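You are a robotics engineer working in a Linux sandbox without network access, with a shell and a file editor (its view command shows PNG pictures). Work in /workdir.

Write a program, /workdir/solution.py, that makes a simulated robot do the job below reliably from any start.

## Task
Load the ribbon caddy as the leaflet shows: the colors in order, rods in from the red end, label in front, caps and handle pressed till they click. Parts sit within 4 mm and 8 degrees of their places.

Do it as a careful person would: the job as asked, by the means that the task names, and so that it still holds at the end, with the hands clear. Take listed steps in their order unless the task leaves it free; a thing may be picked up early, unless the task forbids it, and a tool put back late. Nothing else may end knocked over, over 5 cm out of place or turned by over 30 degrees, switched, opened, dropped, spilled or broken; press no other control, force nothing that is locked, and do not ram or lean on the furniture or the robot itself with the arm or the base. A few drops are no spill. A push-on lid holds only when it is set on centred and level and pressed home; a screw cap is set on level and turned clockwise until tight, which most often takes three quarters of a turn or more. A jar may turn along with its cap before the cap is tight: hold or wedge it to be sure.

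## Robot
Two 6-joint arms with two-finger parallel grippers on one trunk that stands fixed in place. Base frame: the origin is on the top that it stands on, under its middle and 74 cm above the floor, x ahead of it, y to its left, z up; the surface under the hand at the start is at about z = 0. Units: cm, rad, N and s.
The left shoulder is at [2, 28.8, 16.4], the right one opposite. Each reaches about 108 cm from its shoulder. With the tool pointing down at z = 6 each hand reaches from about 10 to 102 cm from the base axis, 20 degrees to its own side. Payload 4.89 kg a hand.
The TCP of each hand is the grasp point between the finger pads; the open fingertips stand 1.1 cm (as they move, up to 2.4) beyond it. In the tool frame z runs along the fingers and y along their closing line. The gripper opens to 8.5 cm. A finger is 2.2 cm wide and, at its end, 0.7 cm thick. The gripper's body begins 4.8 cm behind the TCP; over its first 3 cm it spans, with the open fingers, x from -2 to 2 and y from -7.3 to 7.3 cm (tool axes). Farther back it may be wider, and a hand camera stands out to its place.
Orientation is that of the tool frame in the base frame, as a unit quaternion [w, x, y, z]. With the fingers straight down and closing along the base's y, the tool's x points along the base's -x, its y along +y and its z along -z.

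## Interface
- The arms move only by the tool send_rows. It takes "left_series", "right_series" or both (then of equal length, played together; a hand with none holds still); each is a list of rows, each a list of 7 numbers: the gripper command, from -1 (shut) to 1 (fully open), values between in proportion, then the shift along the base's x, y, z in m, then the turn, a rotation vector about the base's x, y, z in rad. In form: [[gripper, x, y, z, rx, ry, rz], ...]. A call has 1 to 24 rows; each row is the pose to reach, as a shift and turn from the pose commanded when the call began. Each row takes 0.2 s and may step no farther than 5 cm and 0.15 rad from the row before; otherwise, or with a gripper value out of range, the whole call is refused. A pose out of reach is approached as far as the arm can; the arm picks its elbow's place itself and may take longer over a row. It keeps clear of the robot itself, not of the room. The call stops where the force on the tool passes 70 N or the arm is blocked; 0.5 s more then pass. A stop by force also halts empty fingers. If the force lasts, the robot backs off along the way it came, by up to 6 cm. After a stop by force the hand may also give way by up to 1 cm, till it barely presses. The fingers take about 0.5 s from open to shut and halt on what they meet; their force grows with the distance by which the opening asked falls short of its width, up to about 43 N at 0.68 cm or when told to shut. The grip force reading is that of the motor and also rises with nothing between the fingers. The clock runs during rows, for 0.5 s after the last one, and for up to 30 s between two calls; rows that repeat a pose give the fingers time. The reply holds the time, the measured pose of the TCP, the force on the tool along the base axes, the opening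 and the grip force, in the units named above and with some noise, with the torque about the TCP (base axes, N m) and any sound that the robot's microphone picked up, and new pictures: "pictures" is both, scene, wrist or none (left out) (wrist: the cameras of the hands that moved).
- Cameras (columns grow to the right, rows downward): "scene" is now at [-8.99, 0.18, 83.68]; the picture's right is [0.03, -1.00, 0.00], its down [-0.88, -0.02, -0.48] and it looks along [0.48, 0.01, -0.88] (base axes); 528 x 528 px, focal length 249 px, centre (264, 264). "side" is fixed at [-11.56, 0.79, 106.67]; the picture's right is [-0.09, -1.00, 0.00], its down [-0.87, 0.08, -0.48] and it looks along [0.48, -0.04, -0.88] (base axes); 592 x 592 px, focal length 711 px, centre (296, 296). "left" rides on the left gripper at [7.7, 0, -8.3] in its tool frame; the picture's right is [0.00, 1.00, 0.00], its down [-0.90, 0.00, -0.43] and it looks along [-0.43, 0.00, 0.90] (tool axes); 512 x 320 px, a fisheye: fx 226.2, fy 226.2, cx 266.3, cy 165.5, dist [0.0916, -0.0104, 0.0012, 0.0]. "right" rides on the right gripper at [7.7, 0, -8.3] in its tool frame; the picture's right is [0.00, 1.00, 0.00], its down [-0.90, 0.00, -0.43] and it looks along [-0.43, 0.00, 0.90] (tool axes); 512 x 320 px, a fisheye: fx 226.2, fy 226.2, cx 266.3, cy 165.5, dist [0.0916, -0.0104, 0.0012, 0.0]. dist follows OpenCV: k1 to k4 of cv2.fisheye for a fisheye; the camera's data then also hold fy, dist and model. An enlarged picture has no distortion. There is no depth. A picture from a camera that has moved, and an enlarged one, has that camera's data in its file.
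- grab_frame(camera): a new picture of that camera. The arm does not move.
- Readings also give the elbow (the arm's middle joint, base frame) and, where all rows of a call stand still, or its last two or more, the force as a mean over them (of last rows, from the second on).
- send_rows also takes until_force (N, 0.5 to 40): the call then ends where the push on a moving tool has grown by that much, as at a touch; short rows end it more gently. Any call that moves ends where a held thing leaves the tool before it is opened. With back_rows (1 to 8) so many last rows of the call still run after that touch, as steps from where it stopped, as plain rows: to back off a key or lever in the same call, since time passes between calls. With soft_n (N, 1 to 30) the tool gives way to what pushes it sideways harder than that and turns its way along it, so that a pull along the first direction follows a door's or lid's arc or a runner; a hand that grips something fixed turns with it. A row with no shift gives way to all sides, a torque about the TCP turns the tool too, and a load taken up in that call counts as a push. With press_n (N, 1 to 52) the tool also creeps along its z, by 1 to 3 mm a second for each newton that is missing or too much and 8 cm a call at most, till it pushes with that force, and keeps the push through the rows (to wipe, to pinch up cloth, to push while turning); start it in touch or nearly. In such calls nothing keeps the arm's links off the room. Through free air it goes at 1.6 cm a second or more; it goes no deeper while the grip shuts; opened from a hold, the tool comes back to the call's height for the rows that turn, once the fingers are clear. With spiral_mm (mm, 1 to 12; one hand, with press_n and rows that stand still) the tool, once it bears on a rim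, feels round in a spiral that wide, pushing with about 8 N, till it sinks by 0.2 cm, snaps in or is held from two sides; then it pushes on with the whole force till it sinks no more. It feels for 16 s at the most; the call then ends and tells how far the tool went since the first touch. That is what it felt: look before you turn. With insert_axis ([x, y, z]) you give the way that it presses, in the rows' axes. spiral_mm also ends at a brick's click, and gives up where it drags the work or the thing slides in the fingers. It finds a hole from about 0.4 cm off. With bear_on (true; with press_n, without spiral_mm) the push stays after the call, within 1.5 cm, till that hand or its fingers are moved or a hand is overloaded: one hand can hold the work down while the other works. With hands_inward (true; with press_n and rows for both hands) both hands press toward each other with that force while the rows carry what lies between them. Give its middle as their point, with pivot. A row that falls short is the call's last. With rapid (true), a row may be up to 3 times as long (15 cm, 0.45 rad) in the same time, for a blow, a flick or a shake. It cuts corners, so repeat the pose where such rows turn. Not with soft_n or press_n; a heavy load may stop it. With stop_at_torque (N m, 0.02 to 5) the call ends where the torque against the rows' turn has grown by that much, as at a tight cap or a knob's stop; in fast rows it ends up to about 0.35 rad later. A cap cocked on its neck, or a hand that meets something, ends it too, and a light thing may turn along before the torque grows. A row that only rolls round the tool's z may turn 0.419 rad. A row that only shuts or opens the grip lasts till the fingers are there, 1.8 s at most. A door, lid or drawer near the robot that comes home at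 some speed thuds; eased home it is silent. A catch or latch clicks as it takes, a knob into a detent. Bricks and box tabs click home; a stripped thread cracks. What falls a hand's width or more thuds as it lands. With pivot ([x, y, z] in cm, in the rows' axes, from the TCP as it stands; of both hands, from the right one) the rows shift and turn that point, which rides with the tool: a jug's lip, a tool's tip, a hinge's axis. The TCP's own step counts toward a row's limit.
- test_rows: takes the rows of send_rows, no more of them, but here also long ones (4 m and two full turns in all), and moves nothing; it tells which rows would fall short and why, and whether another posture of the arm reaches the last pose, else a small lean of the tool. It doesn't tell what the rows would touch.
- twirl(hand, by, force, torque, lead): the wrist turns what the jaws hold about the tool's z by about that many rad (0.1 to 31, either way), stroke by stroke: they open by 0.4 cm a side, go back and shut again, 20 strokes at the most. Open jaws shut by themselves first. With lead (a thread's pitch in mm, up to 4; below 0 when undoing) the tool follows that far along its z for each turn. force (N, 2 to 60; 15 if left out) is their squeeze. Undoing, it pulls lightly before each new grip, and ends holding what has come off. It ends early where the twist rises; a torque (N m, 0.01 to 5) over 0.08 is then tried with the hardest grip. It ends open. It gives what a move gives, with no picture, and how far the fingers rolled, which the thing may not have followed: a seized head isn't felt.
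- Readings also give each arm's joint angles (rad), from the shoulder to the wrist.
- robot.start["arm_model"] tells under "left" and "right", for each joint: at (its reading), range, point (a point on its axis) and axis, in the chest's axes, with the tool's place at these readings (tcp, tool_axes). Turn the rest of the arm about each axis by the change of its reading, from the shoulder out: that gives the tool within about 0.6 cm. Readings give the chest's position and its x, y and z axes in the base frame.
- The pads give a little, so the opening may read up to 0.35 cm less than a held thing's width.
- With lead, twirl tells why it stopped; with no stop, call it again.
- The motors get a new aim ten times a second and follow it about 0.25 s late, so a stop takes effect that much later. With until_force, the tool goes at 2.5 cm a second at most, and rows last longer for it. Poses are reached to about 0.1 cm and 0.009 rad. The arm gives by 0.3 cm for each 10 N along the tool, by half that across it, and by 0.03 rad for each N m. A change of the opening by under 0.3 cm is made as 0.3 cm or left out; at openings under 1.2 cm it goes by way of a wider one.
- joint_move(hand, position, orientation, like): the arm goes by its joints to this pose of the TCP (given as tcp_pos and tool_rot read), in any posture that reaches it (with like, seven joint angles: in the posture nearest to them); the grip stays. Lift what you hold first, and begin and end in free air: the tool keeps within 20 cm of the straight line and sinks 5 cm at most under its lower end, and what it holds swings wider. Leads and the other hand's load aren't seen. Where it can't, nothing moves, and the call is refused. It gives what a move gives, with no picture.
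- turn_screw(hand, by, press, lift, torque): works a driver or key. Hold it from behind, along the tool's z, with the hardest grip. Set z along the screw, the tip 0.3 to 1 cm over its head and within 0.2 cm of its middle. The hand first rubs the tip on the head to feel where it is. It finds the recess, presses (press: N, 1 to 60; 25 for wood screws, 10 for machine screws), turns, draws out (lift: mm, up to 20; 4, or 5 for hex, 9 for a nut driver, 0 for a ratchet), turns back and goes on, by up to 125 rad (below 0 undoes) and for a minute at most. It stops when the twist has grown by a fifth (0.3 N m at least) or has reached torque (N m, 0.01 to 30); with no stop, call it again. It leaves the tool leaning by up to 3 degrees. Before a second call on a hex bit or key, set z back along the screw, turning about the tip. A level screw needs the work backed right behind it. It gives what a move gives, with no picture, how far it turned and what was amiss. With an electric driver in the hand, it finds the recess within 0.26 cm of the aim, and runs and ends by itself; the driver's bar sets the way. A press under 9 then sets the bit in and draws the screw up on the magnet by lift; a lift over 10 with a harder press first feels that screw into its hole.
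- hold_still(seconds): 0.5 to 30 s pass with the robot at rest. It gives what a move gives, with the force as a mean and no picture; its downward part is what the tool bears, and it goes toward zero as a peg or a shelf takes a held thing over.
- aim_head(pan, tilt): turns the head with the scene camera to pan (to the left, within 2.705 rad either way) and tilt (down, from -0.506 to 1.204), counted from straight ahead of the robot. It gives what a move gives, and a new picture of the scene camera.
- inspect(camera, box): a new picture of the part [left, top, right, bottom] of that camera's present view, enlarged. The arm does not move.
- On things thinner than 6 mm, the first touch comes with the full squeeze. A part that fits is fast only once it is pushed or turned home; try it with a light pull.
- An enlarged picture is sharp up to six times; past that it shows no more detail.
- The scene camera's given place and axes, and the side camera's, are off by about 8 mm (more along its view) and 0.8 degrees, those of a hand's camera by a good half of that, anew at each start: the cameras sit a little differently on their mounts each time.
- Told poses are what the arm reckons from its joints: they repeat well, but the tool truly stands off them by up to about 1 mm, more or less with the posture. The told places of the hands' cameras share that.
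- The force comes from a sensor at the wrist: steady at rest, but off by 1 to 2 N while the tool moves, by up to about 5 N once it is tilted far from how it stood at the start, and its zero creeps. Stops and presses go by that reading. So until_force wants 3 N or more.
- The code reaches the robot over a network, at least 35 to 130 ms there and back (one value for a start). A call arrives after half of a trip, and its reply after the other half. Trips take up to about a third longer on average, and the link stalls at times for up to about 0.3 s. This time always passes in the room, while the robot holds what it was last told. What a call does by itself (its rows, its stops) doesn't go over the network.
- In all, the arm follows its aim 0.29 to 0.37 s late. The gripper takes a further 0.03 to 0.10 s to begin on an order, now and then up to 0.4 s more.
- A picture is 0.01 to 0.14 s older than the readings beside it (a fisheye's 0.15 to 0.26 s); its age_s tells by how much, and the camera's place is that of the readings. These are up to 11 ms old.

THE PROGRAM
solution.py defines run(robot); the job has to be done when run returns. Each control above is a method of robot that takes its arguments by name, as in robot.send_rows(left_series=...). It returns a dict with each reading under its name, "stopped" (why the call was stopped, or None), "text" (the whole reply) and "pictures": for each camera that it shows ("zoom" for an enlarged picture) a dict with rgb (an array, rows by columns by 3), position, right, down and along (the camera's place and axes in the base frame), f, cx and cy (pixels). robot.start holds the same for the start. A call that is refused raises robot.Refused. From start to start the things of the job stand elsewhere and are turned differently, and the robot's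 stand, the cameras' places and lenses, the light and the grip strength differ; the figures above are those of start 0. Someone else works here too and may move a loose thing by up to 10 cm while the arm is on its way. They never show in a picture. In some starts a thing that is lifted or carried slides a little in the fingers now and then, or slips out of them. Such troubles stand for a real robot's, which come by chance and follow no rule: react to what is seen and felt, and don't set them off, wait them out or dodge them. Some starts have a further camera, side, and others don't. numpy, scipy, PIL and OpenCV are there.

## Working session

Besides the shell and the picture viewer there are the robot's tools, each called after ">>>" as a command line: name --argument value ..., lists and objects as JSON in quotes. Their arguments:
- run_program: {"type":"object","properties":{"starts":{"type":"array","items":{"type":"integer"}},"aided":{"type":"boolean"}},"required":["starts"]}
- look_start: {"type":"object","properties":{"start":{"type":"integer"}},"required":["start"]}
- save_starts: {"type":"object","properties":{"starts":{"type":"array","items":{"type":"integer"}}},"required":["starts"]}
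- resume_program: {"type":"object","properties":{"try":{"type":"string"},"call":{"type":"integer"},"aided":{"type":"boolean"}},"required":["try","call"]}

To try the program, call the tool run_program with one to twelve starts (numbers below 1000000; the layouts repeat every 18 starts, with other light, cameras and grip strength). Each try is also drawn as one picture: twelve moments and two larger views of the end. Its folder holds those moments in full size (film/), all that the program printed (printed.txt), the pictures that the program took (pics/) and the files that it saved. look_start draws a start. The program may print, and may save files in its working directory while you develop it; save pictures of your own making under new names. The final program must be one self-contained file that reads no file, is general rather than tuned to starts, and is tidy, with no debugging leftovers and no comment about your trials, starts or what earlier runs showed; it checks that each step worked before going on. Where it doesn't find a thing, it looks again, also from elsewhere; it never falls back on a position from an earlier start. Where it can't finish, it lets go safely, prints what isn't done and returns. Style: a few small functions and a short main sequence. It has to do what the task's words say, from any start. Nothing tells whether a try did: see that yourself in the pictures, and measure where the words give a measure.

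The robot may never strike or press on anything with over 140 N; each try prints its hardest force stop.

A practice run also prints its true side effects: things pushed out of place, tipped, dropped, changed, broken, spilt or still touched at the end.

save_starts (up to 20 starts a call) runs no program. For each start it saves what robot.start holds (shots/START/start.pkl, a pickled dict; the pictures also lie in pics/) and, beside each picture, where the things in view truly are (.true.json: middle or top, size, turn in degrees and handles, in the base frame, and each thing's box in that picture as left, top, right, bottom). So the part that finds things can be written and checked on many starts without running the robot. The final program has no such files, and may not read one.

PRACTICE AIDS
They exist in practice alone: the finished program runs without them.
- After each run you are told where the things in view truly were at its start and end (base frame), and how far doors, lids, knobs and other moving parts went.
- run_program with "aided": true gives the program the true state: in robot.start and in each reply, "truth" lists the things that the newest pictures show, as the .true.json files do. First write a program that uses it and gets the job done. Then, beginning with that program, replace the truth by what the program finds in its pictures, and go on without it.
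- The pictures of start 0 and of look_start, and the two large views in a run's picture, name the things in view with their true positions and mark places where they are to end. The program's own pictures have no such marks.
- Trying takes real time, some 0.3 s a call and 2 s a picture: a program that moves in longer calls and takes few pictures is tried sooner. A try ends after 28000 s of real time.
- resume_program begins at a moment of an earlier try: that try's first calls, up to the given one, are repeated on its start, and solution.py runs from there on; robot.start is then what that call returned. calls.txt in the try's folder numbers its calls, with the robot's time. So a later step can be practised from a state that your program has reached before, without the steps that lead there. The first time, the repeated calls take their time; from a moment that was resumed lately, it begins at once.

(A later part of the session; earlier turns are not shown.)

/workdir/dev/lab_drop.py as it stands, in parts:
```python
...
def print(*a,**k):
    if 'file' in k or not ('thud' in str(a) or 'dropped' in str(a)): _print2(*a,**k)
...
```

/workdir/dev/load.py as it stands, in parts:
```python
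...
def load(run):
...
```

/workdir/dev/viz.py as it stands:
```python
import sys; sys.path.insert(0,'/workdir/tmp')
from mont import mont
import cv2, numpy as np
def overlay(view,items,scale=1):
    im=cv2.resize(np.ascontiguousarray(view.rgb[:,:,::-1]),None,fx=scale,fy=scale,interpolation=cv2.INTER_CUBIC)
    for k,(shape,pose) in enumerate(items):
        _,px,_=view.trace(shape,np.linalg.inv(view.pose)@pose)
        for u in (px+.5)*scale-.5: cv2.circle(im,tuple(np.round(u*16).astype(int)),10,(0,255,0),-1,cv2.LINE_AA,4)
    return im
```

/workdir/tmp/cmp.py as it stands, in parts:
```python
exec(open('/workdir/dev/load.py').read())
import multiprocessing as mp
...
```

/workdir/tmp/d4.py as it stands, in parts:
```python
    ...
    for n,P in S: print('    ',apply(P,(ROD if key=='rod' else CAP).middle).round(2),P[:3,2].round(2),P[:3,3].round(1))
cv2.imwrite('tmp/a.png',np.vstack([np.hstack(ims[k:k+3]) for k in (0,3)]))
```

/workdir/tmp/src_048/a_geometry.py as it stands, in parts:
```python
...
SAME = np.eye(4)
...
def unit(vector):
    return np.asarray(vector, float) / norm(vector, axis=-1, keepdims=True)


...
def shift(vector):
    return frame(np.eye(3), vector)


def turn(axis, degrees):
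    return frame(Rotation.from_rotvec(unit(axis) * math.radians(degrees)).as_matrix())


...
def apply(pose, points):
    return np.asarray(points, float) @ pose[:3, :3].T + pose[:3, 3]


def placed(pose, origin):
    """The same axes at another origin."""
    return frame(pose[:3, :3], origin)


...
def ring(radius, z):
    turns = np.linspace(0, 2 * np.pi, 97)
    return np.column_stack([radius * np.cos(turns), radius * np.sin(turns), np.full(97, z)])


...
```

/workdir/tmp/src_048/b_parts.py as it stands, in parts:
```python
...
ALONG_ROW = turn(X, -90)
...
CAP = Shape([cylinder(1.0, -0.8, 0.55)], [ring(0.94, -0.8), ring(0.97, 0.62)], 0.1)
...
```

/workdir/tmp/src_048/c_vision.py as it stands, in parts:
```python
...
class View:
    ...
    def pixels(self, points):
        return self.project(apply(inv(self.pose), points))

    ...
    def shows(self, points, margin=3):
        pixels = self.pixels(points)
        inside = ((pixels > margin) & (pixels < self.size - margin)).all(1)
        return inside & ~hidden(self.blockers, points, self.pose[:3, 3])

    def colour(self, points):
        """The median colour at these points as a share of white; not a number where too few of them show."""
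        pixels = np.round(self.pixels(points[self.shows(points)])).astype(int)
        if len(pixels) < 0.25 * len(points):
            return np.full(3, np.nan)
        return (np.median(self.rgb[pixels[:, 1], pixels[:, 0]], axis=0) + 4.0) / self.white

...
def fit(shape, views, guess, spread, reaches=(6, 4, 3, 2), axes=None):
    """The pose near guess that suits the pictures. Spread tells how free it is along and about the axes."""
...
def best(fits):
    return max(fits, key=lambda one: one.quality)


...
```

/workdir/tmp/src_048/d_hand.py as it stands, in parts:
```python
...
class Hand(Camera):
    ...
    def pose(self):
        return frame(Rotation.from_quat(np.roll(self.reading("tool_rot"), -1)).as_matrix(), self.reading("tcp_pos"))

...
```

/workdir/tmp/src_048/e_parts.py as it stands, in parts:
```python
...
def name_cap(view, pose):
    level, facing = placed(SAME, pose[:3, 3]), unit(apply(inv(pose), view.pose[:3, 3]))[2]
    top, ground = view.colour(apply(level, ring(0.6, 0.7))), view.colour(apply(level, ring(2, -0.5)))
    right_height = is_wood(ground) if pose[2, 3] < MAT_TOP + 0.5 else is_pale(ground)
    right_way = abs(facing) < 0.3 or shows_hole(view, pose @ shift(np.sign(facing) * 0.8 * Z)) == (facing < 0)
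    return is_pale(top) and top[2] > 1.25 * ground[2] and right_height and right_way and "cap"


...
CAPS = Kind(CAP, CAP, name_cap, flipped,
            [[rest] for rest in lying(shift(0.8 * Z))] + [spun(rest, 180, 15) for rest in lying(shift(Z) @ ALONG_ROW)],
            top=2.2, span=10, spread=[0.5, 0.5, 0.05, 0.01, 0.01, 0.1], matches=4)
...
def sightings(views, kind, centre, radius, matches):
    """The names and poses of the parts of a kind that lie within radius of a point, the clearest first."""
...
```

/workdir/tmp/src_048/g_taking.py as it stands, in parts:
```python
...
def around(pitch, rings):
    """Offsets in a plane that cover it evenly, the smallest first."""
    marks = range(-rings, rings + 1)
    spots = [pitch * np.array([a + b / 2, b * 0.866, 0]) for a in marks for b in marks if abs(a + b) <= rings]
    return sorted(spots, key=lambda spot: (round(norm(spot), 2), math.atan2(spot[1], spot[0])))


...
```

>>> run_program --starts '[300,301,302,303,304,305,306,307,308,309,310,312]' --aided false

```text
start 300: the program ran to its end; ended at 1030 s after 606 calls; force stops 0; side effects: none; picture: runs/048_start300/film.png
truly, at the start (base frame, cm): purple satin reel middle [34.1, -13.8, 1.7], turned -81.0 degrees; blue satin reel middle [33.0, 19.3, 1.7], turned -90.0 degrees; green satin reel middle [24.3, -28.0, 1.7], turned 96.0 degrees; yellow satin reel middle [42.0, 18.8, 1.7], turned -90.0 degrees; black satin reel middle [44.2, -14.4, 1.7], turned 166.0 degrees; white satin reel middle [26.3, 36.3, 1.3], turned 51.0 degrees; pink satin reel middle [44.3, -22.1, 1.7], turned -96.0 degrees; red satin reel middle [16.6, 26.2, 1.4], turned -92.0 degrees; orange satin reel middle [34.2, -23.8, 1.7], turned -170.0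 degrees; brown satin reel middle [41.3, 26.5, 1.7], turned 76.0 degrees; red headed rod middle [23.6, 2.1, 2.4], turned -180.0 degrees; red headed rod middle [20.0, 2.1, 2.4], turned -180.0 degrees; caddy label middle [23.0, -15.2, 2.8], turned -90.0 degrees; white rod cap middle [23.0, 17.3, 1.6], turned -90.0 degrees; white rod cap middle [23.0, 21.8, 1.6], turned -90.0 degrees; caddy handle middle [44.7, 2.3, 1.5], turned -90.0 degrees
truly, at the end (base frame, cm): purple satin reel middle [38.4, 8.9, 4.6], turned 0.0 degrees; blue satin reel middle [38.4, 5.6, 4.6], turned -180.0 degrees; green satin reel middle [38.4, 2.3, 4.6], turned 0.0 degrees; yellow satin reel middle [38.4, -1.0, 4.6], turned -180.0 degrees; black satin reel middle [38.4, -4.3, 4.6], turned -180.0 degrees; white satin reel middle [30.8, 8.9, 4.6], turned 0.0 degrees; pink satin reel middle [30.8, 5.6, 4.6], turned 0.0 degrees; red satin reel middle [30.8, 2.3, 4.6], turned 0.0 degrees; orange satin reel middle [30.8, -1.0, 4.6], turned -180.0 degrees; brown satin reel middle [30.8, -4.3, 4.6], turned 0.0 degrees; red headed rod middle [38.4, 2.1, 4.5], turned -180.0 degrees; red headed rod middle [30.8, 2.1, 4.5], turned -180.0 degrees; caddy label middle [26.8, 2.3, 2.9], turned -90.0 degrees; white rod cap middle [38.3, 13.1, 4.5], turned -180.0 degrees; white rod cap middle [30.8, 13.1, 4.5], turned -180.0 degrees; caddy handle middle [34.6, 2.3, 10.7], turned -90.0 degrees
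label [599]   [599] stopped stopped in row 3 (right hand): it sank and bears again, or is held from two sides; the commanded pose is now the measured one
clicks 3

start 301: the program ran to its end; ended at 1019 s after 620 calls; force stops 0; side effects: none; picture: runs/048_start301/film.png
truly, at the start (base frame, cm): purple satin reel middle [33.0, -24.7, 1.7], turned -90.0 degrees; blue satin reel middle [35.3, 8.5, 1.7], turned -171.0 degrees; green satin reel middle [17.4, -35.0, 1.5], turned -78.0 degrees; yellow satin reel middle [45.1, 10.7, 1.7], turned -95.0 degrees; black satin reel middle [42.0, -24.2, 1.7], turned -90.0 degrees; white satin reel middle [32.5, 16.3, 1.7], turned -21.0 degrees; pink satin reel middle [42.4, -40.5, 1.5], turned -63.0 degrees; red satin reel middle [44.1, 21.2, 1.7], turned -52.0 degrees; orange satin reel middle [40.6, -32.3, 1.7], turned 67.0 degrees; brown satin reel middle [17.0, 25.6, 1.3], turned 22.0 degrees; red headed rod middle [23.6, -7.9, 2.4], turned -180.0 degrees; red headed rod middle [20.0, -7.9, 2.4], turned -180.0 degrees; caddy label middle [23.0, -25.2, 2.8], turned -90.0 degrees; white rod cap middle [23.0, 7.3, 1.6], turned -90.0 degrees; white rod cap middle [23.0, 11.8, 1.6], turned -90.0 degrees; caddy handle middle [47.7, -8.2, 0.8], turned -93.0 degrees
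truly, at the end (base frame, cm): purple satin reel middle [38.3, -1.0, 4.6], turned 0.0 degrees; blue satin reel middle [38.4, -4.4, 4.6], turned -180.0 degrees; green satin reel middle [38.4, -7.7, 4.6], turned -180.0 degrees; yellow satin reel middle [38.4, -11.0, 4.6], turned -180.0 degrees; black satin reel middle [38.4, -14.2, 4.6], turned 0.0 degrees; white satin reel middle [30.7, -1.1, 4.6], turned 0.0 degrees; pink satin reel middle [30.8, -4.4, 4.6], turned 0.0 degrees; red satin reel middle [30.8, -7.7, 4.6], turned 0.0 degrees; orange satin reel middle [30.8, -11.0, 4.6], turned 0.0 degrees; brown satin reel middle [30.8, -14.3, 4.6], turned -180.0 degrees; red headed rod middle [38.4, -7.9, 4.5], turned -180.0 degrees; red headed rod middle [30.7, -7.9, 4.5], turned -180.0 degrees; caddy label middle [26.8, -7.7, 2.9], turned -90.0 degrees; white rod cap middle [38.4, 3.1, 4.5], turned -180.0 degrees; white rod cap middle [30.7, 3.1, 4.5], turned -180.0 degrees; caddy handle middle [34.6, -7.7, 10.7], turned -90.0 degrees
label [613]   [613] stopped stopped in row 3 (right hand): it sank and bears again, or is held from two sides; the commanded pose is now the measured one
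clicks 3

start 302: the program ran to its end; ended at 1107 s after 658 calls; force stops 0; side effects: none; picture: runs/048_start302/film.png
truly, at the start (base frame, cm): purple satin reel middle [29.5, -14.6, 1.7], turned -31.0 degrees; blue satin reel middle [33.0, 19.3, 1.7], turned -90.0 degrees; green satin reel middle [23.6, -22.5, 1.7], turned 0.0 degrees; yellow satin reel middle [43.6, 21.5, 1.7], turned 8.0 degrees; black satin reel middle [40.7, -17.8, 1.7], turned 0.0 degrees; white satin reel middle [36.1, 32.9, 1.7], turned 105.0 degrees; pink satin reel middle [39.9, -31.2, 1.4], turned 176.0 degrees; red satin reel middle [43.7, 31.6, 1.7], turned -109.0 degrees; orange satin reel middle [48.1, -27.0, 1.4], turned 109.0 degrees; brown satin reel middle [19.5, 33.2, 1.7], turned 64.0 degrees; red headed rod middle [23.6, 2.1, 2.4], turned -180.0 degrees; red headed rod middle [20.0, 2.1, 2.4], turned -180.0 degrees; caddy label middle [23.0, -15.2, 2.8], turned -90.0 degrees; white rod cap middle [23.0, 17.3, 1.6], turned -90.0 degrees; white rod cap middle [23.0, 21.8, 1.6], turned -90.0 degrees; caddy handle middle [44.7, 2.3, 1.5], turned -90.0 degrees
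truly, at the end (base frame, cm): purple satin reel middle [38.4, 10.0, 4.6], turned 0.0 degrees; blue satin reel middle [38.4, 6.8, 4.6], turned 180.0 degrees; green satin reel middle [38.4, 3.4, 4.6], turned 0.0 degrees; yellow satin reel middle [38.4, 0.1, 4.6], turned 0.0 degrees; black satin reel middle [38.4, -3.2, 4.6], turned 0.0 degrees; white satin reel middle [30.8, 10.1, 4.6], turned 180.0 degrees; pink satin reel middle [30.8, 6.8, 4.6], turned 180.0 degrees; red satin reel middle [30.8, 3.5, 4.6], turned 180.0 degrees; orange satin reel middle [30.8, 0.2, 4.6], turned 180.0 degrees; brown satin reel middle [30.8, -3.1, 4.6], turned 180.0 degrees; red headed rod middle [38.3, 3.3, 4.5], turned 180.0 degrees; red headed rod middle [30.8, 3.3, 4.5], turned 180.0 degrees; caddy label middle [26.8, 3.5, 2.9], turned -90.0 degrees; white rod cap middle [38.4, 14.3, 4.5], turned 180.0 degrees; white rod cap middle [30.8, 14.3, 4.5], turned 180.0 degrees; caddy handle middle [34.6, 3.5, 10.7], turned -90.0 degrees
rod1 [453] Trying again: the rod does not go in.
label [651]   [651] stopped stopped in row 3 (right hand): it sank and bears again, or is held from two sides; the commanded pose is now the measured one
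clicks 3

start 303: the program ran to its end; ended at 1108 s after 671 calls; force stops 0; side effects: none; picture: runs/048_start303/film.png
truly, at the start (base frame, cm): purple satin reel middle [31.3, -12.4, 1.7], turned 69.0 degrees; blue satin reel middle [30.2, 19.9, 1.7], turned 55.0 degrees; green satin reel middle [16.5, -29.0, 1.3], turned -116.0 degrees; yellow satin reel middle [43.2, 23.9, 1.7], turned 3.0 degrees; black satin reel middle [42.9, -17.2, 1.7], turned 27.0 degrees; white satin reel middle [34.2, 29.8, 1.7], turned -15.0 degrees; pink satin reel middle [34.3, -31.6, 1.4], turned 79.0 degrees; red satin reel middle [45.5, 36.2, 1.4], turned 153.0 degrees; orange satin reel middle [58.1, -25.5, 0.9], turned -49.0 degrees; brown satin reel middle [21.6, 32.3, 1.7], turned -81.0 degrees; red headed rod middle [23.6, 2.1, 2.4], turned -180.0 degrees; red headed rod middle [20.0, 2.1, 2.4], turned -180.0 degrees; caddy label middle [23.0, -15.2, 2.8], turned -90.0 degrees; white rod cap middle [23.0, 17.3, 1.6], turned -90.0 degrees; white rod cap middle [23.0, 21.8, 1.6], turned -90.0 degrees; caddy handle middle [44.7, 2.3, 1.5], turned -90.0 degrees
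truly, at the end (base frame, cm): purple satin reel middle [38.3, 8.9, 4.6], turned 0.0 degrees; blue satin reel middle [38.3, 5.6, 4.6], turned 0.0 degrees; green satin reel middle [38.3, 2.3, 4.6], turned 0.0 degrees; yellow satin reel middle [38.4, -1.0, 4.6], turned 0.0 degrees; black satin reel middle [38.4, -4.3, 4.6], turned 0.0 degrees; white satin reel middle [30.7, 8.9, 4.6], turned 0.0 degrees; pink satin reel middle [30.7, 5.6, 4.6], turned -180.0 degrees; red satin reel middle [30.7, 2.3, 4.6], turned 180.0 degrees; orange satin reel middle [30.8, -1.0, 4.6], turned 0.0 degrees; brown satin reel middle [30.8, -4.3, 4.6], turned 0.0 degrees; red headed rod middle [38.3, 2.1, 4.5], turned -180.0 degrees; red headed rod middle [30.7, 2.1, 4.5], turned 180.0 degrees; caddy label middle [26.7, 2.3, 2.9], turned -90.0 degrees; white rod cap middle [38.3, 13.1, 4.5], turned -180.0 degrees; white rod cap middle [30.7, 13.1, 4.5], turned 180.0 degrees; caddy handle middle [34.5, 2.3, 10.7], turned -90.0 degrees
yellow reel [116] Trying again: the left hand missed the yellow reel.
label [664]   [664] stopped stopped in row 3 (right hand): it sank and bears again, or is held from two sides; the commanded pose is now the measured one
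clicks 3

start 304: the program ran to its end; ended at 1231 s after 723 calls; force stops 0; side effects: none; picture: runs/048_start304/film.png
truly, at the start (base frame, cm): purple satin reel middle [32.4, -18.1, 1.7], turned -102.0 degrees; blue satin reel middle [32.7, 17.8, 1.7], turned -70.0 degrees; green satin reel middle [20.6, -29.1, 1.7], turned -87.0 degrees; yellow satin reel middle [44.3, 20.6, 1.7], turned 59.0 degrees; black satin reel middle [42.0, -14.2, 1.7], turned -90.0 degrees; white satin reel middle [32.0, 32.8, 1.7], turned 39.0 degrees; pink satin reel middle [47.6, -25.3, 1.5], turned -88.0 degrees; red satin reel middle [40.9, 33.8, 1.7], turned 52.0 degrees; orange satin reel middle [40.4, -21.3, 1.7], turned 166.0 degrees; brown satin reel middle [16.4, 19.7, 1.3], turned 120.0 degrees; red headed rod middle [23.6, 2.1, 2.4], turned -180.0 degrees; red headed rod middle [20.0, 2.1, 2.4], turned -180.0 degrees; caddy label middle [23.0, -15.2, 2.8], turned -90.0 degrees; white rod cap middle [23.0, 17.3, 1.6], turned -90.0 degrees; white rod cap middle [24.4, 23.0, 1.6], turned -29.0 degrees; caddy handle middle [44.7, 2.3, 1.5], turned -90.0 degrees
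truly, at the end (base frame, cm): purple satin reel middle [38.0, 8.9, 4.6], turned 1.0 degrees; blue satin reel middle [38.0, 5.6, 4.6], turned 1.0 degrees; green satin reel middle [38.1, 2.3, 4.6], turned -179.0 degrees; yellow satin reel middle [38.2, -1.0, 4.6], turned 1.0 degrees; black satin reel middle [38.2, -4.3, 4.6], turned 1.0 degrees; white satin reel middle [30.4, 8.8, 4.6], turned 1.0 degrees; pink satin reel middle [30.4, 5.4, 4.6], turned 1.0 degrees; red satin reel middle [30.5, 2.2, 4.6], turned 1.0 degrees; orange satin reel middle [30.6, -1.1, 4.6], turned -179.0 degrees; brown satin reel middle [30.6, -4.5, 4.6], turned 1.0 degrees; red headed rod middle [38.1, 2.1, 4.5], turned -179.0 degrees; red headed rod middle [30.6, 1.9, 4.5], turned -179.0 degrees; caddy label middle [26.5, 2.1, 2.9], turned -89.0 degrees; white rod cap middle [37.9, 13.1, 4.5], turned -179.0 degrees; white rod cap middle [30.3, 12.9, 4.5], turned -179.0 degrees; caddy handle middle [34.3, 2.2, 10.7], turned 91.0 degrees
orange reel [261] Trying again: the right hand missed the orange reel.
handle [607]   [607] stopped stopped in row 3 (right hand): the held thing left the tool; the commanded pose is now the measured one
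handle [607] Trying again: the right hand was stopped: stopped in row 3 (right hand): the held thing left the tool; the commanded pose is now the measured one.
clicks 3

start 305: the program ran to its end; ended at 1348 s after 809 calls; force stops 0; side effects: none; picture: runs/048_start305/film.png
truly, at the start (base frame, cm): purple satin reel middle [33.0, -14.7, 1.7], turned -90.0 degrees; blue satin reel middle [30.8, 21.0, 1.7], turned -156.0 degrees; green satin reel middle [22.4, -30.5, 1.5], turned -135.0 degrees; yellow satin reel middle [42.0, 18.8, 1.7], turned -90.0 degrees; black satin reel middle [39.7, -12.0, 1.7], turned -98.0 degrees; white satin reel middle [32.6, 34.2, 1.7], turned 149.0 degrees; pink satin reel middle [48.4, -24.3, 1.4], turned 177.0 degrees; red satin reel middle [47.7, 33.2, 1.4], turned -4.0 degrees; orange satin reel middle [32.1, -22.1, 1.7], turned 7.0 degrees; brown satin reel middle [44.1, 26.0, 1.7], turned 17.0 degrees; red headed rod middle [23.6, 2.1, 2.4], turned -180.0 degrees; red headed rod middle [20.0, 2.1, 2.4], turned -180.0 degrees; caddy label middle [23.0, -15.2, 2.8], turned -90.0 degrees; white rod cap middle [23.0, 17.3, 1.6], turned -90.0 degrees; white rod cap middle [23.0, 21.8, 1.6], turned -90.0 degrees; caddy handle middle [44.7, 2.3, 1.5], turned -90.0 degrees
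truly, at the end (base frame, cm): purple satin reel middle [38.3, 9.0, 4.6], turned 1.0 degrees; blue satin reel middle [38.4, 5.6, 4.6], turned -179.0 degrees; green satin reel middle [38.5, 2.3, 4.6], turned 1.0 degrees; yellow satin reel middle [38.6, -0.9, 4.6], turned -179.0 degrees; black satin reel middle [38.6, -4.2, 4.6], turned 1.0 degrees; white satin reel middle [30.7, 8.8, 4.6], turned -179.0 degrees; pink satin reel middle [30.8, 5.5, 4.6], turned -179.0 degrees; red satin reel middle [30.9, 2.1, 4.6], turned 1.0 degrees; orange satin reel middle [31.0, -1.1, 4.6], turned 1.0 degrees; brown satin reel middle [31.0, -4.4, 4.6], turned 1.0 degrees; red headed rod middle [38.5, 2.1, 4.5], turned -179.0 degrees; red headed rod middle [30.9, 1.9, 4.5], turned -179.0 degrees; caddy label middle [26.9, 2.1, 2.9], turned -89.0 degrees; white rod cap middle [38.2, 13.1, 4.5], turned -179.0 degrees; white rod cap middle [30.7, 12.9, 4.5], turned -179.0 degrees; caddy handle middle [34.7, 2.2, 10.7], turned 91.0 degrees
green reel [147]   [147] stopped stopped in row 10 (right hand): the held thing left the tool; the commanded pose is now the measured one
green reel [147] Trying again: the right hand was stopped: stopped in row 10 (right hand): the held thing left the tool; the commanded pose is now the measured one.
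handle [587]   [587] stopped stopped in row 11 (right hand): the held thing left the tool; the commanded pose is now the measured one
handle [587] Trying again: the right hand was stopped: stopped in row 11 (right hand): the held thing left the tool; the commanded pose is now the measured one.
handle [619] Trying again: the right hand finds no free way.
handle [635] Trying again: the right hand finds no free way.
handle [645]   [645] sound [('heard', 'thud')]
handle [645]   [645] stopped stopped in row 14 (right hand): the held thing left the tool; the commanded pose is now the measured one
handle [661] Trying again: the left hand missed the handle.
clicks 3

start 306: the program ran to its end; ended at 1116 s after 672 calls; force stops 0; side effects: none; picture: runs/048_start306/film.png
truly, at the start (base frame, cm): purple satin reel middle [28.0, -19.7, 1.7], turned -90.0 degrees; blue satin reel middle [29.0, 15.3, 1.7], turned 73.0 degrees; green satin reel middle [30.9, -34.4, 1.7], turned 121.0 degrees; yellow satin reel middle [37.0, 13.8, 1.7], turned -90.0 degrees; black satin reel middle [39.3, -22.6, 1.7], turned 45.0 degrees; white satin reel middle [14.7, 28.5, 1.7], turned 116.0 degrees; pink satin reel middle [40.7, -31.3, 1.7], turned -138.0 degrees; red satin reel middle [36.6, 30.7, 1.4], turned -134.0 degrees; orange satin reel middle [25.4, -26.2, 1.7], turned -87.0 degrees; brown satin reel middle [43.3, 22.6, 1.4], turned -172.0 degrees; red headed rod middle [18.6, -2.9, 2.4], turned -180.0 degrees; red headed rod middle [15.0, -2.9, 2.4], turned -180.0 degrees; caddy label middle [18.0, -20.2, 2.8], turned -90.0 degrees; white rod cap middle [18.0, 12.3, 1.6], turned -90.0 degrees; white rod cap middle [17.0, 17.0, 1.6], turned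 149.0 degrees; caddy handle middle [39.7, -2.7, 1.5], turned -90.0 degrees
truly, at the end (base frame, cm): purple satin reel middle [33.3, 3.9, 4.6], turned 0.0 degrees; blue satin reel middle [33.3, 0.6, 4.6], turned 0.0 degrees; green satin reel middle [33.3, -2.7, 4.6], turned -180.0 degrees; yellow satin reel middle [33.4, -6.0, 4.6], turned -180.0 degrees; black satin reel middle [33.4, -9.3, 4.6], turned 0.0 degrees; white satin reel middle [25.7, 3.8, 4.6], turned 0.0 degrees; pink satin reel middle [25.7, 0.5, 4.6], turned -180.0 degrees; red satin reel middle [25.7, -2.7, 4.6], turned -180.0 degrees; orange satin reel middle [25.8, -6.0, 4.6], turned 0.0 degrees; brown satin reel middle [25.8, -9.3, 4.6], turned -180.0 degrees; red headed rod middle [33.4, -2.9, 4.5], turned -180.0 degrees; red headed rod middle [25.7, -2.9, 4.5], turned 0.0 degrees; caddy label middle [21.7, -2.7, 2.9], turned -90.0 degrees; white rod cap middle [33.4, 8.1, 4.5], turned -180.0 degrees; white rod cap middle [25.7, 8.1, 4.5], turned 0.0 degrees; caddy handle middle [29.5, -2.7, 10.7], turned -90.0 degrees
yellow reel [116] Trying again: the left hand missed the yellow reel.
rod1 [460] Trying again: the right hand was stopped: it fell short.
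label [665]   [665] stopped stopped in row 3 (right hand): it sank and bears again, or is held from two sides; the commanded pose is now the measured one
clicks 3

start 307: the program ran to its end; ended at 1037 s after 602 calls; force stops 0; side effects: none; picture: runs/048_start307/film.png
truly, at the start (base frame, cm): purple satin reel middle [31.9, -15.1, 1.7], turned -135.0 degrees; blue satin reel middle [34.9, 19.2, 1.7], turned -20.0 degrees; green satin reel middle [24.6, -29.6, 1.7], turned 39.0 degrees; yellow satin reel middle [42.0, 18.8, 1.7], turned -90.0 degrees; black satin reel middle [44.5, -12.8, 1.7], turned -63.0 degrees; white satin reel middle [30.3, 27.1, 1.7], turned -81.0 degrees; pink satin reel middle [17.6, -16.7, 1.5], turned 154.0 degrees; red satin reel middle [25.6, 35.9, 1.4], turned -178.0 degrees; orange satin reel middle [33.5, -29.0, 1.7], turned 101.0 degrees; brown satin reel middle [16.4, 25.9, 1.3], turned 24.0 degrees; red headed rod middle [23.6, 2.1, 2.4], turned -180.0 degrees; red headed rod middle [20.0, 2.1, 2.4], turned -180.0 degrees; caddy label middle [23.0, -15.2, 2.8], turned -90.0 degrees; white rod cap middle [23.0, 17.3, 1.6], turned -90.0 degrees; white rod cap middle [23.0, 21.8, 1.6], turned -90.0 degrees; caddy handle middle [44.7, 2.3, 1.5], turned -90.0 degrees
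truly, at the end (base frame, cm): purple satin reel middle [38.4, 8.9, 4.6], turned -180.0 degrees; blue satin reel middle [38.4, 5.6, 4.6], turned 0.0 degrees; green satin reel middle [38.4, 2.3, 4.6], turned 0.0 degrees; yellow satin reel middle [38.4, -1.0, 4.6], turned -180.0 degrees; black satin reel middle [38.4, -4.3, 4.6], turned 0.0 degrees; white satin reel middle [30.8, 8.9, 4.6], turned -180.0 degrees; pink satin reel middle [30.8, 5.6, 4.6], turned 0.0 degrees; red satin reel middle [30.8, 2.3, 4.6], turned -1.0 degrees; orange satin reel middle [30.8, -1.0, 4.6], turned -180.0 degrees; brown satin reel middle [30.8, -4.3, 4.6], turned -180.0 degrees; red headed rod middle [38.3, 2.1, 4.5], turned -180.0 degrees; red headed rod middle [30.8, 2.1, 4.5], turned -180.0 degrees; caddy label middle [26.8, 2.3, 2.9], turned -90.0 degrees; white rod cap middle [38.3, 13.1, 4.5], turned -180.0 degrees; white rod cap middle [30.8, 13.1, 4.5], turned -180.0 degrees; caddy handle middle [34.6, 2.3, 10.7], turned -90.0 degrees
label [595]   [595] stopped stopped in row 3 (right hand): it sank and bears again, or is held from two sides; the commanded pose is now the measured one
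clicks 3

start 308: the program ran to its end; ended at 1036 s after 620 calls; force stops 0; side effects: none; picture: runs/048_start308/film.png
truly, at the start (base frame, cm): purple satin reel middle [33.0, -14.7, 1.7], turned -90.0 degrees; blue satin reel middle [33.3, 24.0, 1.7], turned -70.0 degrees; green satin reel middle [18.0, -29.0, 1.6], turned -160.0 degrees; yellow satin reel middle [42.0, 18.8, 1.7], turned -90.0 degrees; black satin reel middle [43.7, -14.4, 1.7], turned 44.0 degrees; white satin reel middle [29.0, 36.3, 1.3], turned 109.0 degrees; pink satin reel middle [17.8, -19.8, 1.5], turned 62.0 degrees; red satin reel middle [46.2, 29.3, 1.7], turned -30.0 degrees; orange satin reel middle [45.2, -28.4, 1.7], turned 56.0 degrees; brown satin reel middle [19.8, 35.2, 1.5], turned -54.0 degrees; red headed rod middle [23.6, 2.1, 2.4], turned -180.0 degrees; red headed rod middle [20.0, 2.1, 2.4], turned -180.0 degrees; caddy label middle [23.0, -15.2, 2.8], turned -90.0 degrees; white rod cap middle [23.0, 17.3, 1.6], turned -90.0 degrees; white rod cap middle [23.0, 21.8, 1.6], turned -90.0 degrees; caddy handle middle [44.7, 2.3, 1.5], turned -90.0 degrees
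truly, at the end (base frame, cm): purple satin reel middle [38.3, 8.9, 4.6], turned 0.0 degrees; blue satin reel middle [38.3, 5.7, 4.6], turned 0.0 degrees; green satin reel middle [38.3, 2.3, 4.6], turned 0.0 degrees; yellow satin reel middle [38.2, -0.9, 4.6], turned 180.0 degrees; black satin reel middle [38.2, -4.2, 4.6], turned 0.0 degrees; white satin reel middle [30.7, 8.9, 4.6], turned 180.0 degrees; pink satin reel middle [30.7, 5.7, 4.6], turned 0.0 degrees; red satin reel middle [30.7, 2.4, 4.6], turned 0.0 degrees; orange satin reel middle [30.6, -0.9, 4.6], turned 0.0 degrees; brown satin reel middle [30.6, -4.2, 4.6], turned 180.0 degrees; red headed rod middle [38.2, 2.1, 4.5], turned 180.0 degrees; red headed rod middle [30.7, 2.2, 4.5], turned 180.0 degrees; caddy label middle [26.6, 2.4, 2.9], turned -90.0 degrees; white rod cap middle [30.7, 13.2, 4.5], turned 180.0 degrees; white rod cap middle [38.2, 13.2, 4.5], turned 180.0 degrees; caddy handle middle [34.5, 2.4, 10.7], turned -90.0 degrees
label [613]   [613] stopped stopped in row 3 (right hand): it sank and bears again, or is held from two sides; the commanded pose is now the measured one
clicks 3

start 309: the program ran to its end; ended at 1185 s after 671 calls; force stops 0; side effects: none; picture: runs/048_start309/film.png
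truly, at the start (base frame, cm): purple satin reel middle [30.8, -14.4, 1.7], turned -2.0 degrees; blue satin reel middle [33.0, 19.3, 1.7], turned -90.0 degrees; green satin reel middle [16.8, -30.3, 1.4], turned -117.0 degrees; yellow satin reel middle [42.0, 18.8, 1.7], turned -90.0 degrees; black satin reel middle [40.7, -16.7, 1.7], turned -63.0 degrees; white satin reel middle [16.6, 26.9, 1.4], turned -84.0 degrees; pink satin reel middle [19.0, -21.7, 1.7], turned 4.0 degrees; red satin reel middle [36.6, 30.1, 1.7], turned -33.0 degrees; orange satin reel middle [29.7, -28.0, 1.7], turned -44.0 degrees; brown satin reel middle [26.6, 30.8, 1.7], turned -5.0 degrees; red headed rod middle [23.6, 2.1, 2.4], turned -180.0 degrees; red headed rod middle [20.0, 2.1, 2.4], turned -180.0 degrees; caddy label middle [23.0, -15.2, 2.8], turned -90.0 degrees; white rod cap middle [23.0, 17.3, 1.6], turned -90.0 degrees; white rod cap middle [23.0, 21.8, 1.6], turned -90.0 degrees; caddy handle middle [44.7, 2.3, 1.5], turned -90.0 degrees
truly, at the end (base frame, cm): purple satin reel middle [38.7, 8.9, 4.6], turned 1.0 degrees; blue satin reel middle [38.7, 5.6, 4.6], turned -179.0 degrees; green satin reel middle [38.7, 2.3, 4.6], turned 1.0 degrees; yellow satin reel middle [38.8, -0.9, 4.6], turned -179.0 degrees; black satin reel middle [38.8, -4.2, 4.6], turned 1.0 degrees; white satin reel middle [31.1, 8.9, 4.6], turned 1.0 degrees; pink satin reel middle [31.1, 5.6, 4.6], turned -179.0 degrees; red satin reel middle [31.1, 2.3, 4.6], turned 1.0 degrees; orange satin reel middle [31.2, -1.0, 4.6], turned 1.0 degrees; brown satin reel middle [31.2, -4.3, 4.6], turned 1.0 degrees; red headed rod middle [38.7, 2.2, 4.5], turned -179.0 degrees; red headed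 rod middle [31.1, 2.1, 4.5], turned -179.0 degrees; caddy label middle [27.2, 2.2, 2.9], turned -89.0 degrees; white rod cap middle [31.0, 13.1, 4.5], turned 1.0 degrees; white rod cap middle [38.5, 13.2, 4.5], turned -179.0 degrees; caddy handle middle [34.9, 2.3, 10.7], turned -89.0 degrees
cap0 [460]   [460] stopped stopped in row 10 (left hand): the held thing left the tool; the commanded pose is now the measured one
cap0 [461] Trying again: the left hand was stopped: stopped in row 10 (left hand): the held thing left the tool; the commanded pose is now the measured one.
handle [641]   [641] stopped stopped in row 3 (right hand): it sank and bears again, or is held from two sides; the commanded pose is now the measured one
label [664]   [664] stopped stopped in row 3 (right hand): it sank and bears again, or is held from two sides; the commanded pose is now the measured one
clicks 3

start 310: the program ran to its end; ended at 1090 s after 700 calls; force stops 0; side effects: none; picture: runs/048_start310/film.png
truly, at the start (base frame, cm): purple satin reel middle [26.0, -14.3, 1.7], turned -177.0 degrees; blue satin reel middle [25.4, 19.1, 1.7], turned 23.0 degrees; green satin reel middle [15.3, -26.2, 1.7], turned 45.0 degrees; yellow satin reel middle [33.6, 19.0, 1.7], turned -55.0 degrees; black satin reel middle [35.9, -18.1, 1.7], turned 33.0 degrees; white satin reel middle [33.8, 28.8, 1.7], turned -98.0 degrees; pink satin reel middle [41.1, -26.7, 1.7], turned 91.0 degrees; red satin reel middle [41.6, 34.5, 1.5], turned -101.0 degrees; orange satin reel middle [23.7, -22.9, 1.7], turned -48.0 degrees; brown satin reel middle [16.0, 33.8, 1.7], turned 14.0 degrees; red headed rod middle [18.6, 2.1, 2.4], turned -180.0 degrees; red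 headed rod middle [15.0, 2.1, 2.4], turned -180.0 degrees; caddy label middle [18.0, -15.2, 2.8], turned -90.0 degrees; white rod cap middle [18.0, 17.3, 1.6], turned -90.0 degrees; white rod cap middle [16.4, 23.3, 1.6], turned -172.0 degrees; caddy handle middle [39.7, 2.3, 1.5], turned -90.0 degrees
truly, at the end (base frame, cm): purple satin reel middle [33.3, 9.0, 4.6], turned -180.0 degrees; blue satin reel middle [33.3, 5.6, 4.6], turned 0.0 degrees; green satin reel middle [33.3, 2.4, 4.6], turned -180.0 degrees; yellow satin reel middle [33.3, -1.0, 4.6], turned 0.0 degrees; black satin reel middle [33.3, -4.2, 4.6], turned 0.0 degrees; white satin reel middle [25.7, 9.0, 4.6], turned -180.0 degrees; pink satin reel middle [25.7, 5.6, 4.6], turned -180.0 degrees; red satin reel middle [25.7, 2.4, 4.6], turned -180.0 degrees; orange satin reel middle [25.7, -0.9, 4.6], turned 0.0 degrees; brown satin reel middle [25.7, -4.2, 4.6], turned -180.0 degrees; red headed rod middle [33.3, 2.2, 4.5], turned -180.0 degrees; red headed rod middle [25.6, 2.1, 4.5], turned -180.0 degrees; caddy label middle [21.7, 2.4, 2.9], turned -90.0 degrees; white rod cap middle [25.6, 13.2, 4.5], turned -180.0 degrees; white rod cap middle [33.3, 13.2, 4.5], turned -180.0 degrees; caddy handle middle [29.5, 2.4, 10.7], turned -90.0 degrees
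cap0 [537] Trying again: the cap does not go in.
label [693]   [693] stopped stopped in row 3 (right hand): it sank and bears again, or is held from two sides; the commanded pose is now the measured one
clicks 3

start 312: the program ran to its end; ended at 1458 s after 821 calls; force stops 0; side effects: none; picture: runs/048_start312/film.png
truly, at the start (base frame, cm): purple satin reel middle [31.5, -8.6, 1.7], turned 94.0 degrees; blue satin reel middle [31.2, 31.5, 1.7], turned 147.0 degrees; green satin reel middle [17.2, -15.3, 1.4], turned 79.0 degrees; yellow satin reel middle [42.0, 28.8, 1.7], turned -90.0 degrees; black satin reel middle [42.7, -6.7, 1.7], turned -109.0 degrees; white satin reel middle [31.0, 41.1, 1.7], turned 65.0 degrees; pink satin reel middle [46.0, -15.1, 1.7], turned 169.0 degrees; red satin reel middle [41.6, 37.2, 1.7], turned -143.0 degrees; orange satin reel middle [31.4, -20.1, 1.6], turned 93.0 degrees; brown satin reel middle [19.9, 41.8, 1.7], turned -176.0 degrees; red headed rod middle [23.6, 12.1, 2.4], turned -180.0 degrees; red headed rod middle [20.0, 12.1, 2.4], turned -180.0 degrees; caddy label middle [23.0, -5.2, 2.8], turned -90.0 degrees; white rod cap middle [24.5, 28.5, 1.6], turned 57.0 degrees; white rod cap middle [24.7, 33.3, 1.6], turned -150.0 degrees; caddy handle middle [44.7, 12.3, 1.5], turned -90.0 degrees
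truly, at the end (base frame, cm): purple satin reel middle [38.6, 20.4, 4.6], turned -180.0 degrees; blue satin reel middle [38.6, 17.1, 4.6], turned -180.0 degrees; green satin reel middle [38.6, 13.8, 4.6], turned -180.0 degrees; yellow satin reel middle [38.7, 10.5, 4.6], turned -180.0 degrees; black satin reel middle [38.7, 7.2, 4.6], turned -180.0 degrees; white satin reel middle [31.0, 20.4, 4.6], turned 0.0 degrees; pink satin reel middle [31.0, 17.0, 4.6], turned -180.0 degrees; red satin reel middle [31.0, 13.7, 4.6], turned -180.0 degrees; orange satin reel middle [31.1, 10.4, 4.6], turned -180.0 degrees; brown satin reel middle [31.1, 7.1, 4.6], turned 0.0 degrees; red headed rod middle [31.1, 13.5, 4.5], turned -180.0 degrees; red headed rod middle [38.6, 13.6, 4.5], turned -180.0 degrees; caddy label middle [23.0, -5.2, 2.8], turned -90.0 degrees; white rod cap middle [27.9, 24.7, 1.8], turned 40.0 degrees; white rod cap middle [38.5, 24.6, 4.5], turned 0.0 degrees; caddy handle middle [44.7, 12.3, 1.5], turned -90.0 degrees
brown reel [221] Trying again: there is no free way to grip the brown reel.
rod0 [461] Trying again: the rod does not go in.
cap0 [571]   [571] stopped stopped in row 17 (left hand): the held thing left the tool; the commanded pose is now the measured one
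cap0 [572] Trying again: the left hand was stopped: stopped in row 17 (left hand): the held thing left the tool; the commanded pose is now the measured one.
cap1 [653]   [653] stopped stopped in row 21 (left hand): the held thing left the tool; the commanded pose is now the measured one
cap1 [654] Trying again: the left hand was stopped: stopped in row 21 (left hand): the held thing left the tool; the commanded pose is now the measured one.
cap1 [688] Trying again: the cap is not clear from close by.
cap1 [718] Trying again: the cap is not clear from close by.
cap1 [748] Trying again: the cap is not clear from close by.
cap1 [778] Trying again: the cap is not clear from close by.
cap1 [808] Trying again: the cap is not clear from close by.
cap1 [817] Stopped: a step failed six times. Not done: cap, handle, label.
clicks 1
```

```bash
cd /workdir; export OMP_NUM_THREADS=1 OPENBLAS_NUM_THREADS=1; cat > tmp/d9.py <<'EOF'
exec(open('/workdir/dev/load.py').read())
L=load('048_start312'); V=L['views']; ims=[]; kind=CAPS
I=[i for i,d in enumerate(V) if 660<d['call']<700 and abs(d['point'][2]-4)>1][:8]
for i in I:
    d=V[i]; v=view=d['view']
    c=np.array([27.9,24.7,1.8]); px=v.pixels(c).astype(int); r=int(v.focal*3.5/norm(v.pose[:3,3]-c))
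    im=cv2.getRectSubPix(np.ascontiguousarray(d['rgb'][:,:,::-1]),(2*r,2*r),tuple(map(float,px))); im=cv2.resize(im,(300,300)); cv2.putText(im,str(i)+d['tag'],(4,16),0,.5,(0,255,0),1); ims.append(im)
    rad=12 if d['tag']=='regard' else 1.7
    S=sightings([v],CAPS,d['point'],rad,4 if rad>2 else 1)
    print(i,d['tag'],d['cam'],d['point'],[(P[:3,3].round(2),P[:3,2].round(2)) for n,P in S],'eye',v.pose[:3,3].round(1),v.shows(c[None]))
    P=shift(c)@turn(Z,40)@ALONG_ROW
    for Q in (P,P@turn(X,180)):
        f=best(fit(CAP,[v],shift(n)@Q,CAPS.spread,axes=SAME) for n in around(.15,1)); level=placed(SAME,f.pose[:3,3]); facing=unit(apply(inv(f.pose), v.pose[:3, 3]))[2]
        print('     q %.2f'%f.quality,f.pose[:3,3].round(2),f.pose[:3,2].round(2),name_cap(v,f.pose),'facing %.2f'%facing,v.colour(apply(level, ring(0.6, 0.7))), v.colour(apply(level, ring(2, -0.5))))
while len(ims)<8: ims.append(ims[0]*0)
cv2.imwrite('tmp/a.png',np.vstack([np.hstack(ims[k:k+4]) for k in (0,4)]))
EOF
python3 tmp/d9.py
```

```text
119 regard left [30.975 27.248  2.   ] [(array([27.99, 24.72,  1.8 ]), array([ 0.64, -0.77,  0.01]))] eye [23.8 27.4 33.9] [ True]
     q 0.54 [27.89 24.86  1.8 ] [-0.58  0.81 -0.01] cap facing 0.13 [0.797 0.792 0.778] [0.558 0.543 0.519]
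     q 0.53 [27.99 24.72  1.8 ] [ 0.62 -0.79  0.01] cap facing -0.13 [0.782 0.769 0.759] [0.553 0.538 0.513]
120 examine left [27.937 24.787  1.797] [] eye [32.8 18.7 19.7] [False]
     q 0.55 [27.84 24.86  1.8 ] [-0.62  0.78 -0.  ] False facing -0.40 [0.812 0.803 0.791] [0.589 0.584 0.573]
     q 0.31 [27.94 24.74  1.8 ] [ 0.65 -0.76  0.  ] cap facing 0.40 [0.797 0.792 0.778] [0.584 0.572 0.557]
121 regard left [27.937 24.787  2.   ] [(array([27.98, 24.76,  1.8 ]), array([ 0.59, -0.81,  0.01]))] eye [20.8 25.  33.9] [ True]
     q 0.53 [27.9  24.89  1.8 ] [-0.58  0.82 -0.01] cap facing 0.12 [0.868 0.855 0.835] [0.607 0.587 0.557]
     q 0.55 [27.99 24.75  1.8 ] [ 0.59 -0.81  0.01] cap facing -0.12 [0.853 0.832 0.816] [0.594 0.572 0.547]
122 examine left [27.927 24.837  1.798] [] eye [32.5 18.4 19.6] [False]
     q 0.54 [27.83 24.87  1.8 ] [-0.62  0.79 -0.  ] False facing -0.41 [0.751 0.746 0.734] [0.546 0.543 0.532]
     q 0.28 [27.95 24.74  1.8 ] [ 0.64 -0.77 -0.  ] False facing 0.40 [nan nan nan] [0.538 0.526 0.513]
123 regard left [27.927 24.837  2.   ] [(array([28.  , 24.71,  1.8 ]), array([ 0.61, -0.8 ,  0.01]))] eye [20.6 25.1 33.8] [ True]
     q 0.53 [27.89 24.85  1.8 ] [-0.58  0.81 -0.01] cap facing 0.12 [0.858 0.844 0.835] [0.607 0.59  0.563]
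     q 0.54 [27.99 24.71  1.8 ] [ 0.6  -0.8   0.01] cap facing -0.13 [0.838 0.821 0.816] [0.599 0.578 0.554]
124 examine left [27.94  24.777  1.796] [] eye [32.6 18.5 19.7] [False]
     q 0.54 [27.86 24.85  1.8 ] [-0.62  0.78 -0.  ] False facing -0.41 [0.766 0.763 0.753] [0.558 0.555 0.544]
     q 0.29 [27.92 24.78  1.8 ] [ 0.64 -0.77  0.  ] cap facing 0.40 [0.746 0.746 0.728] [0.553 0.538 0.525]
```

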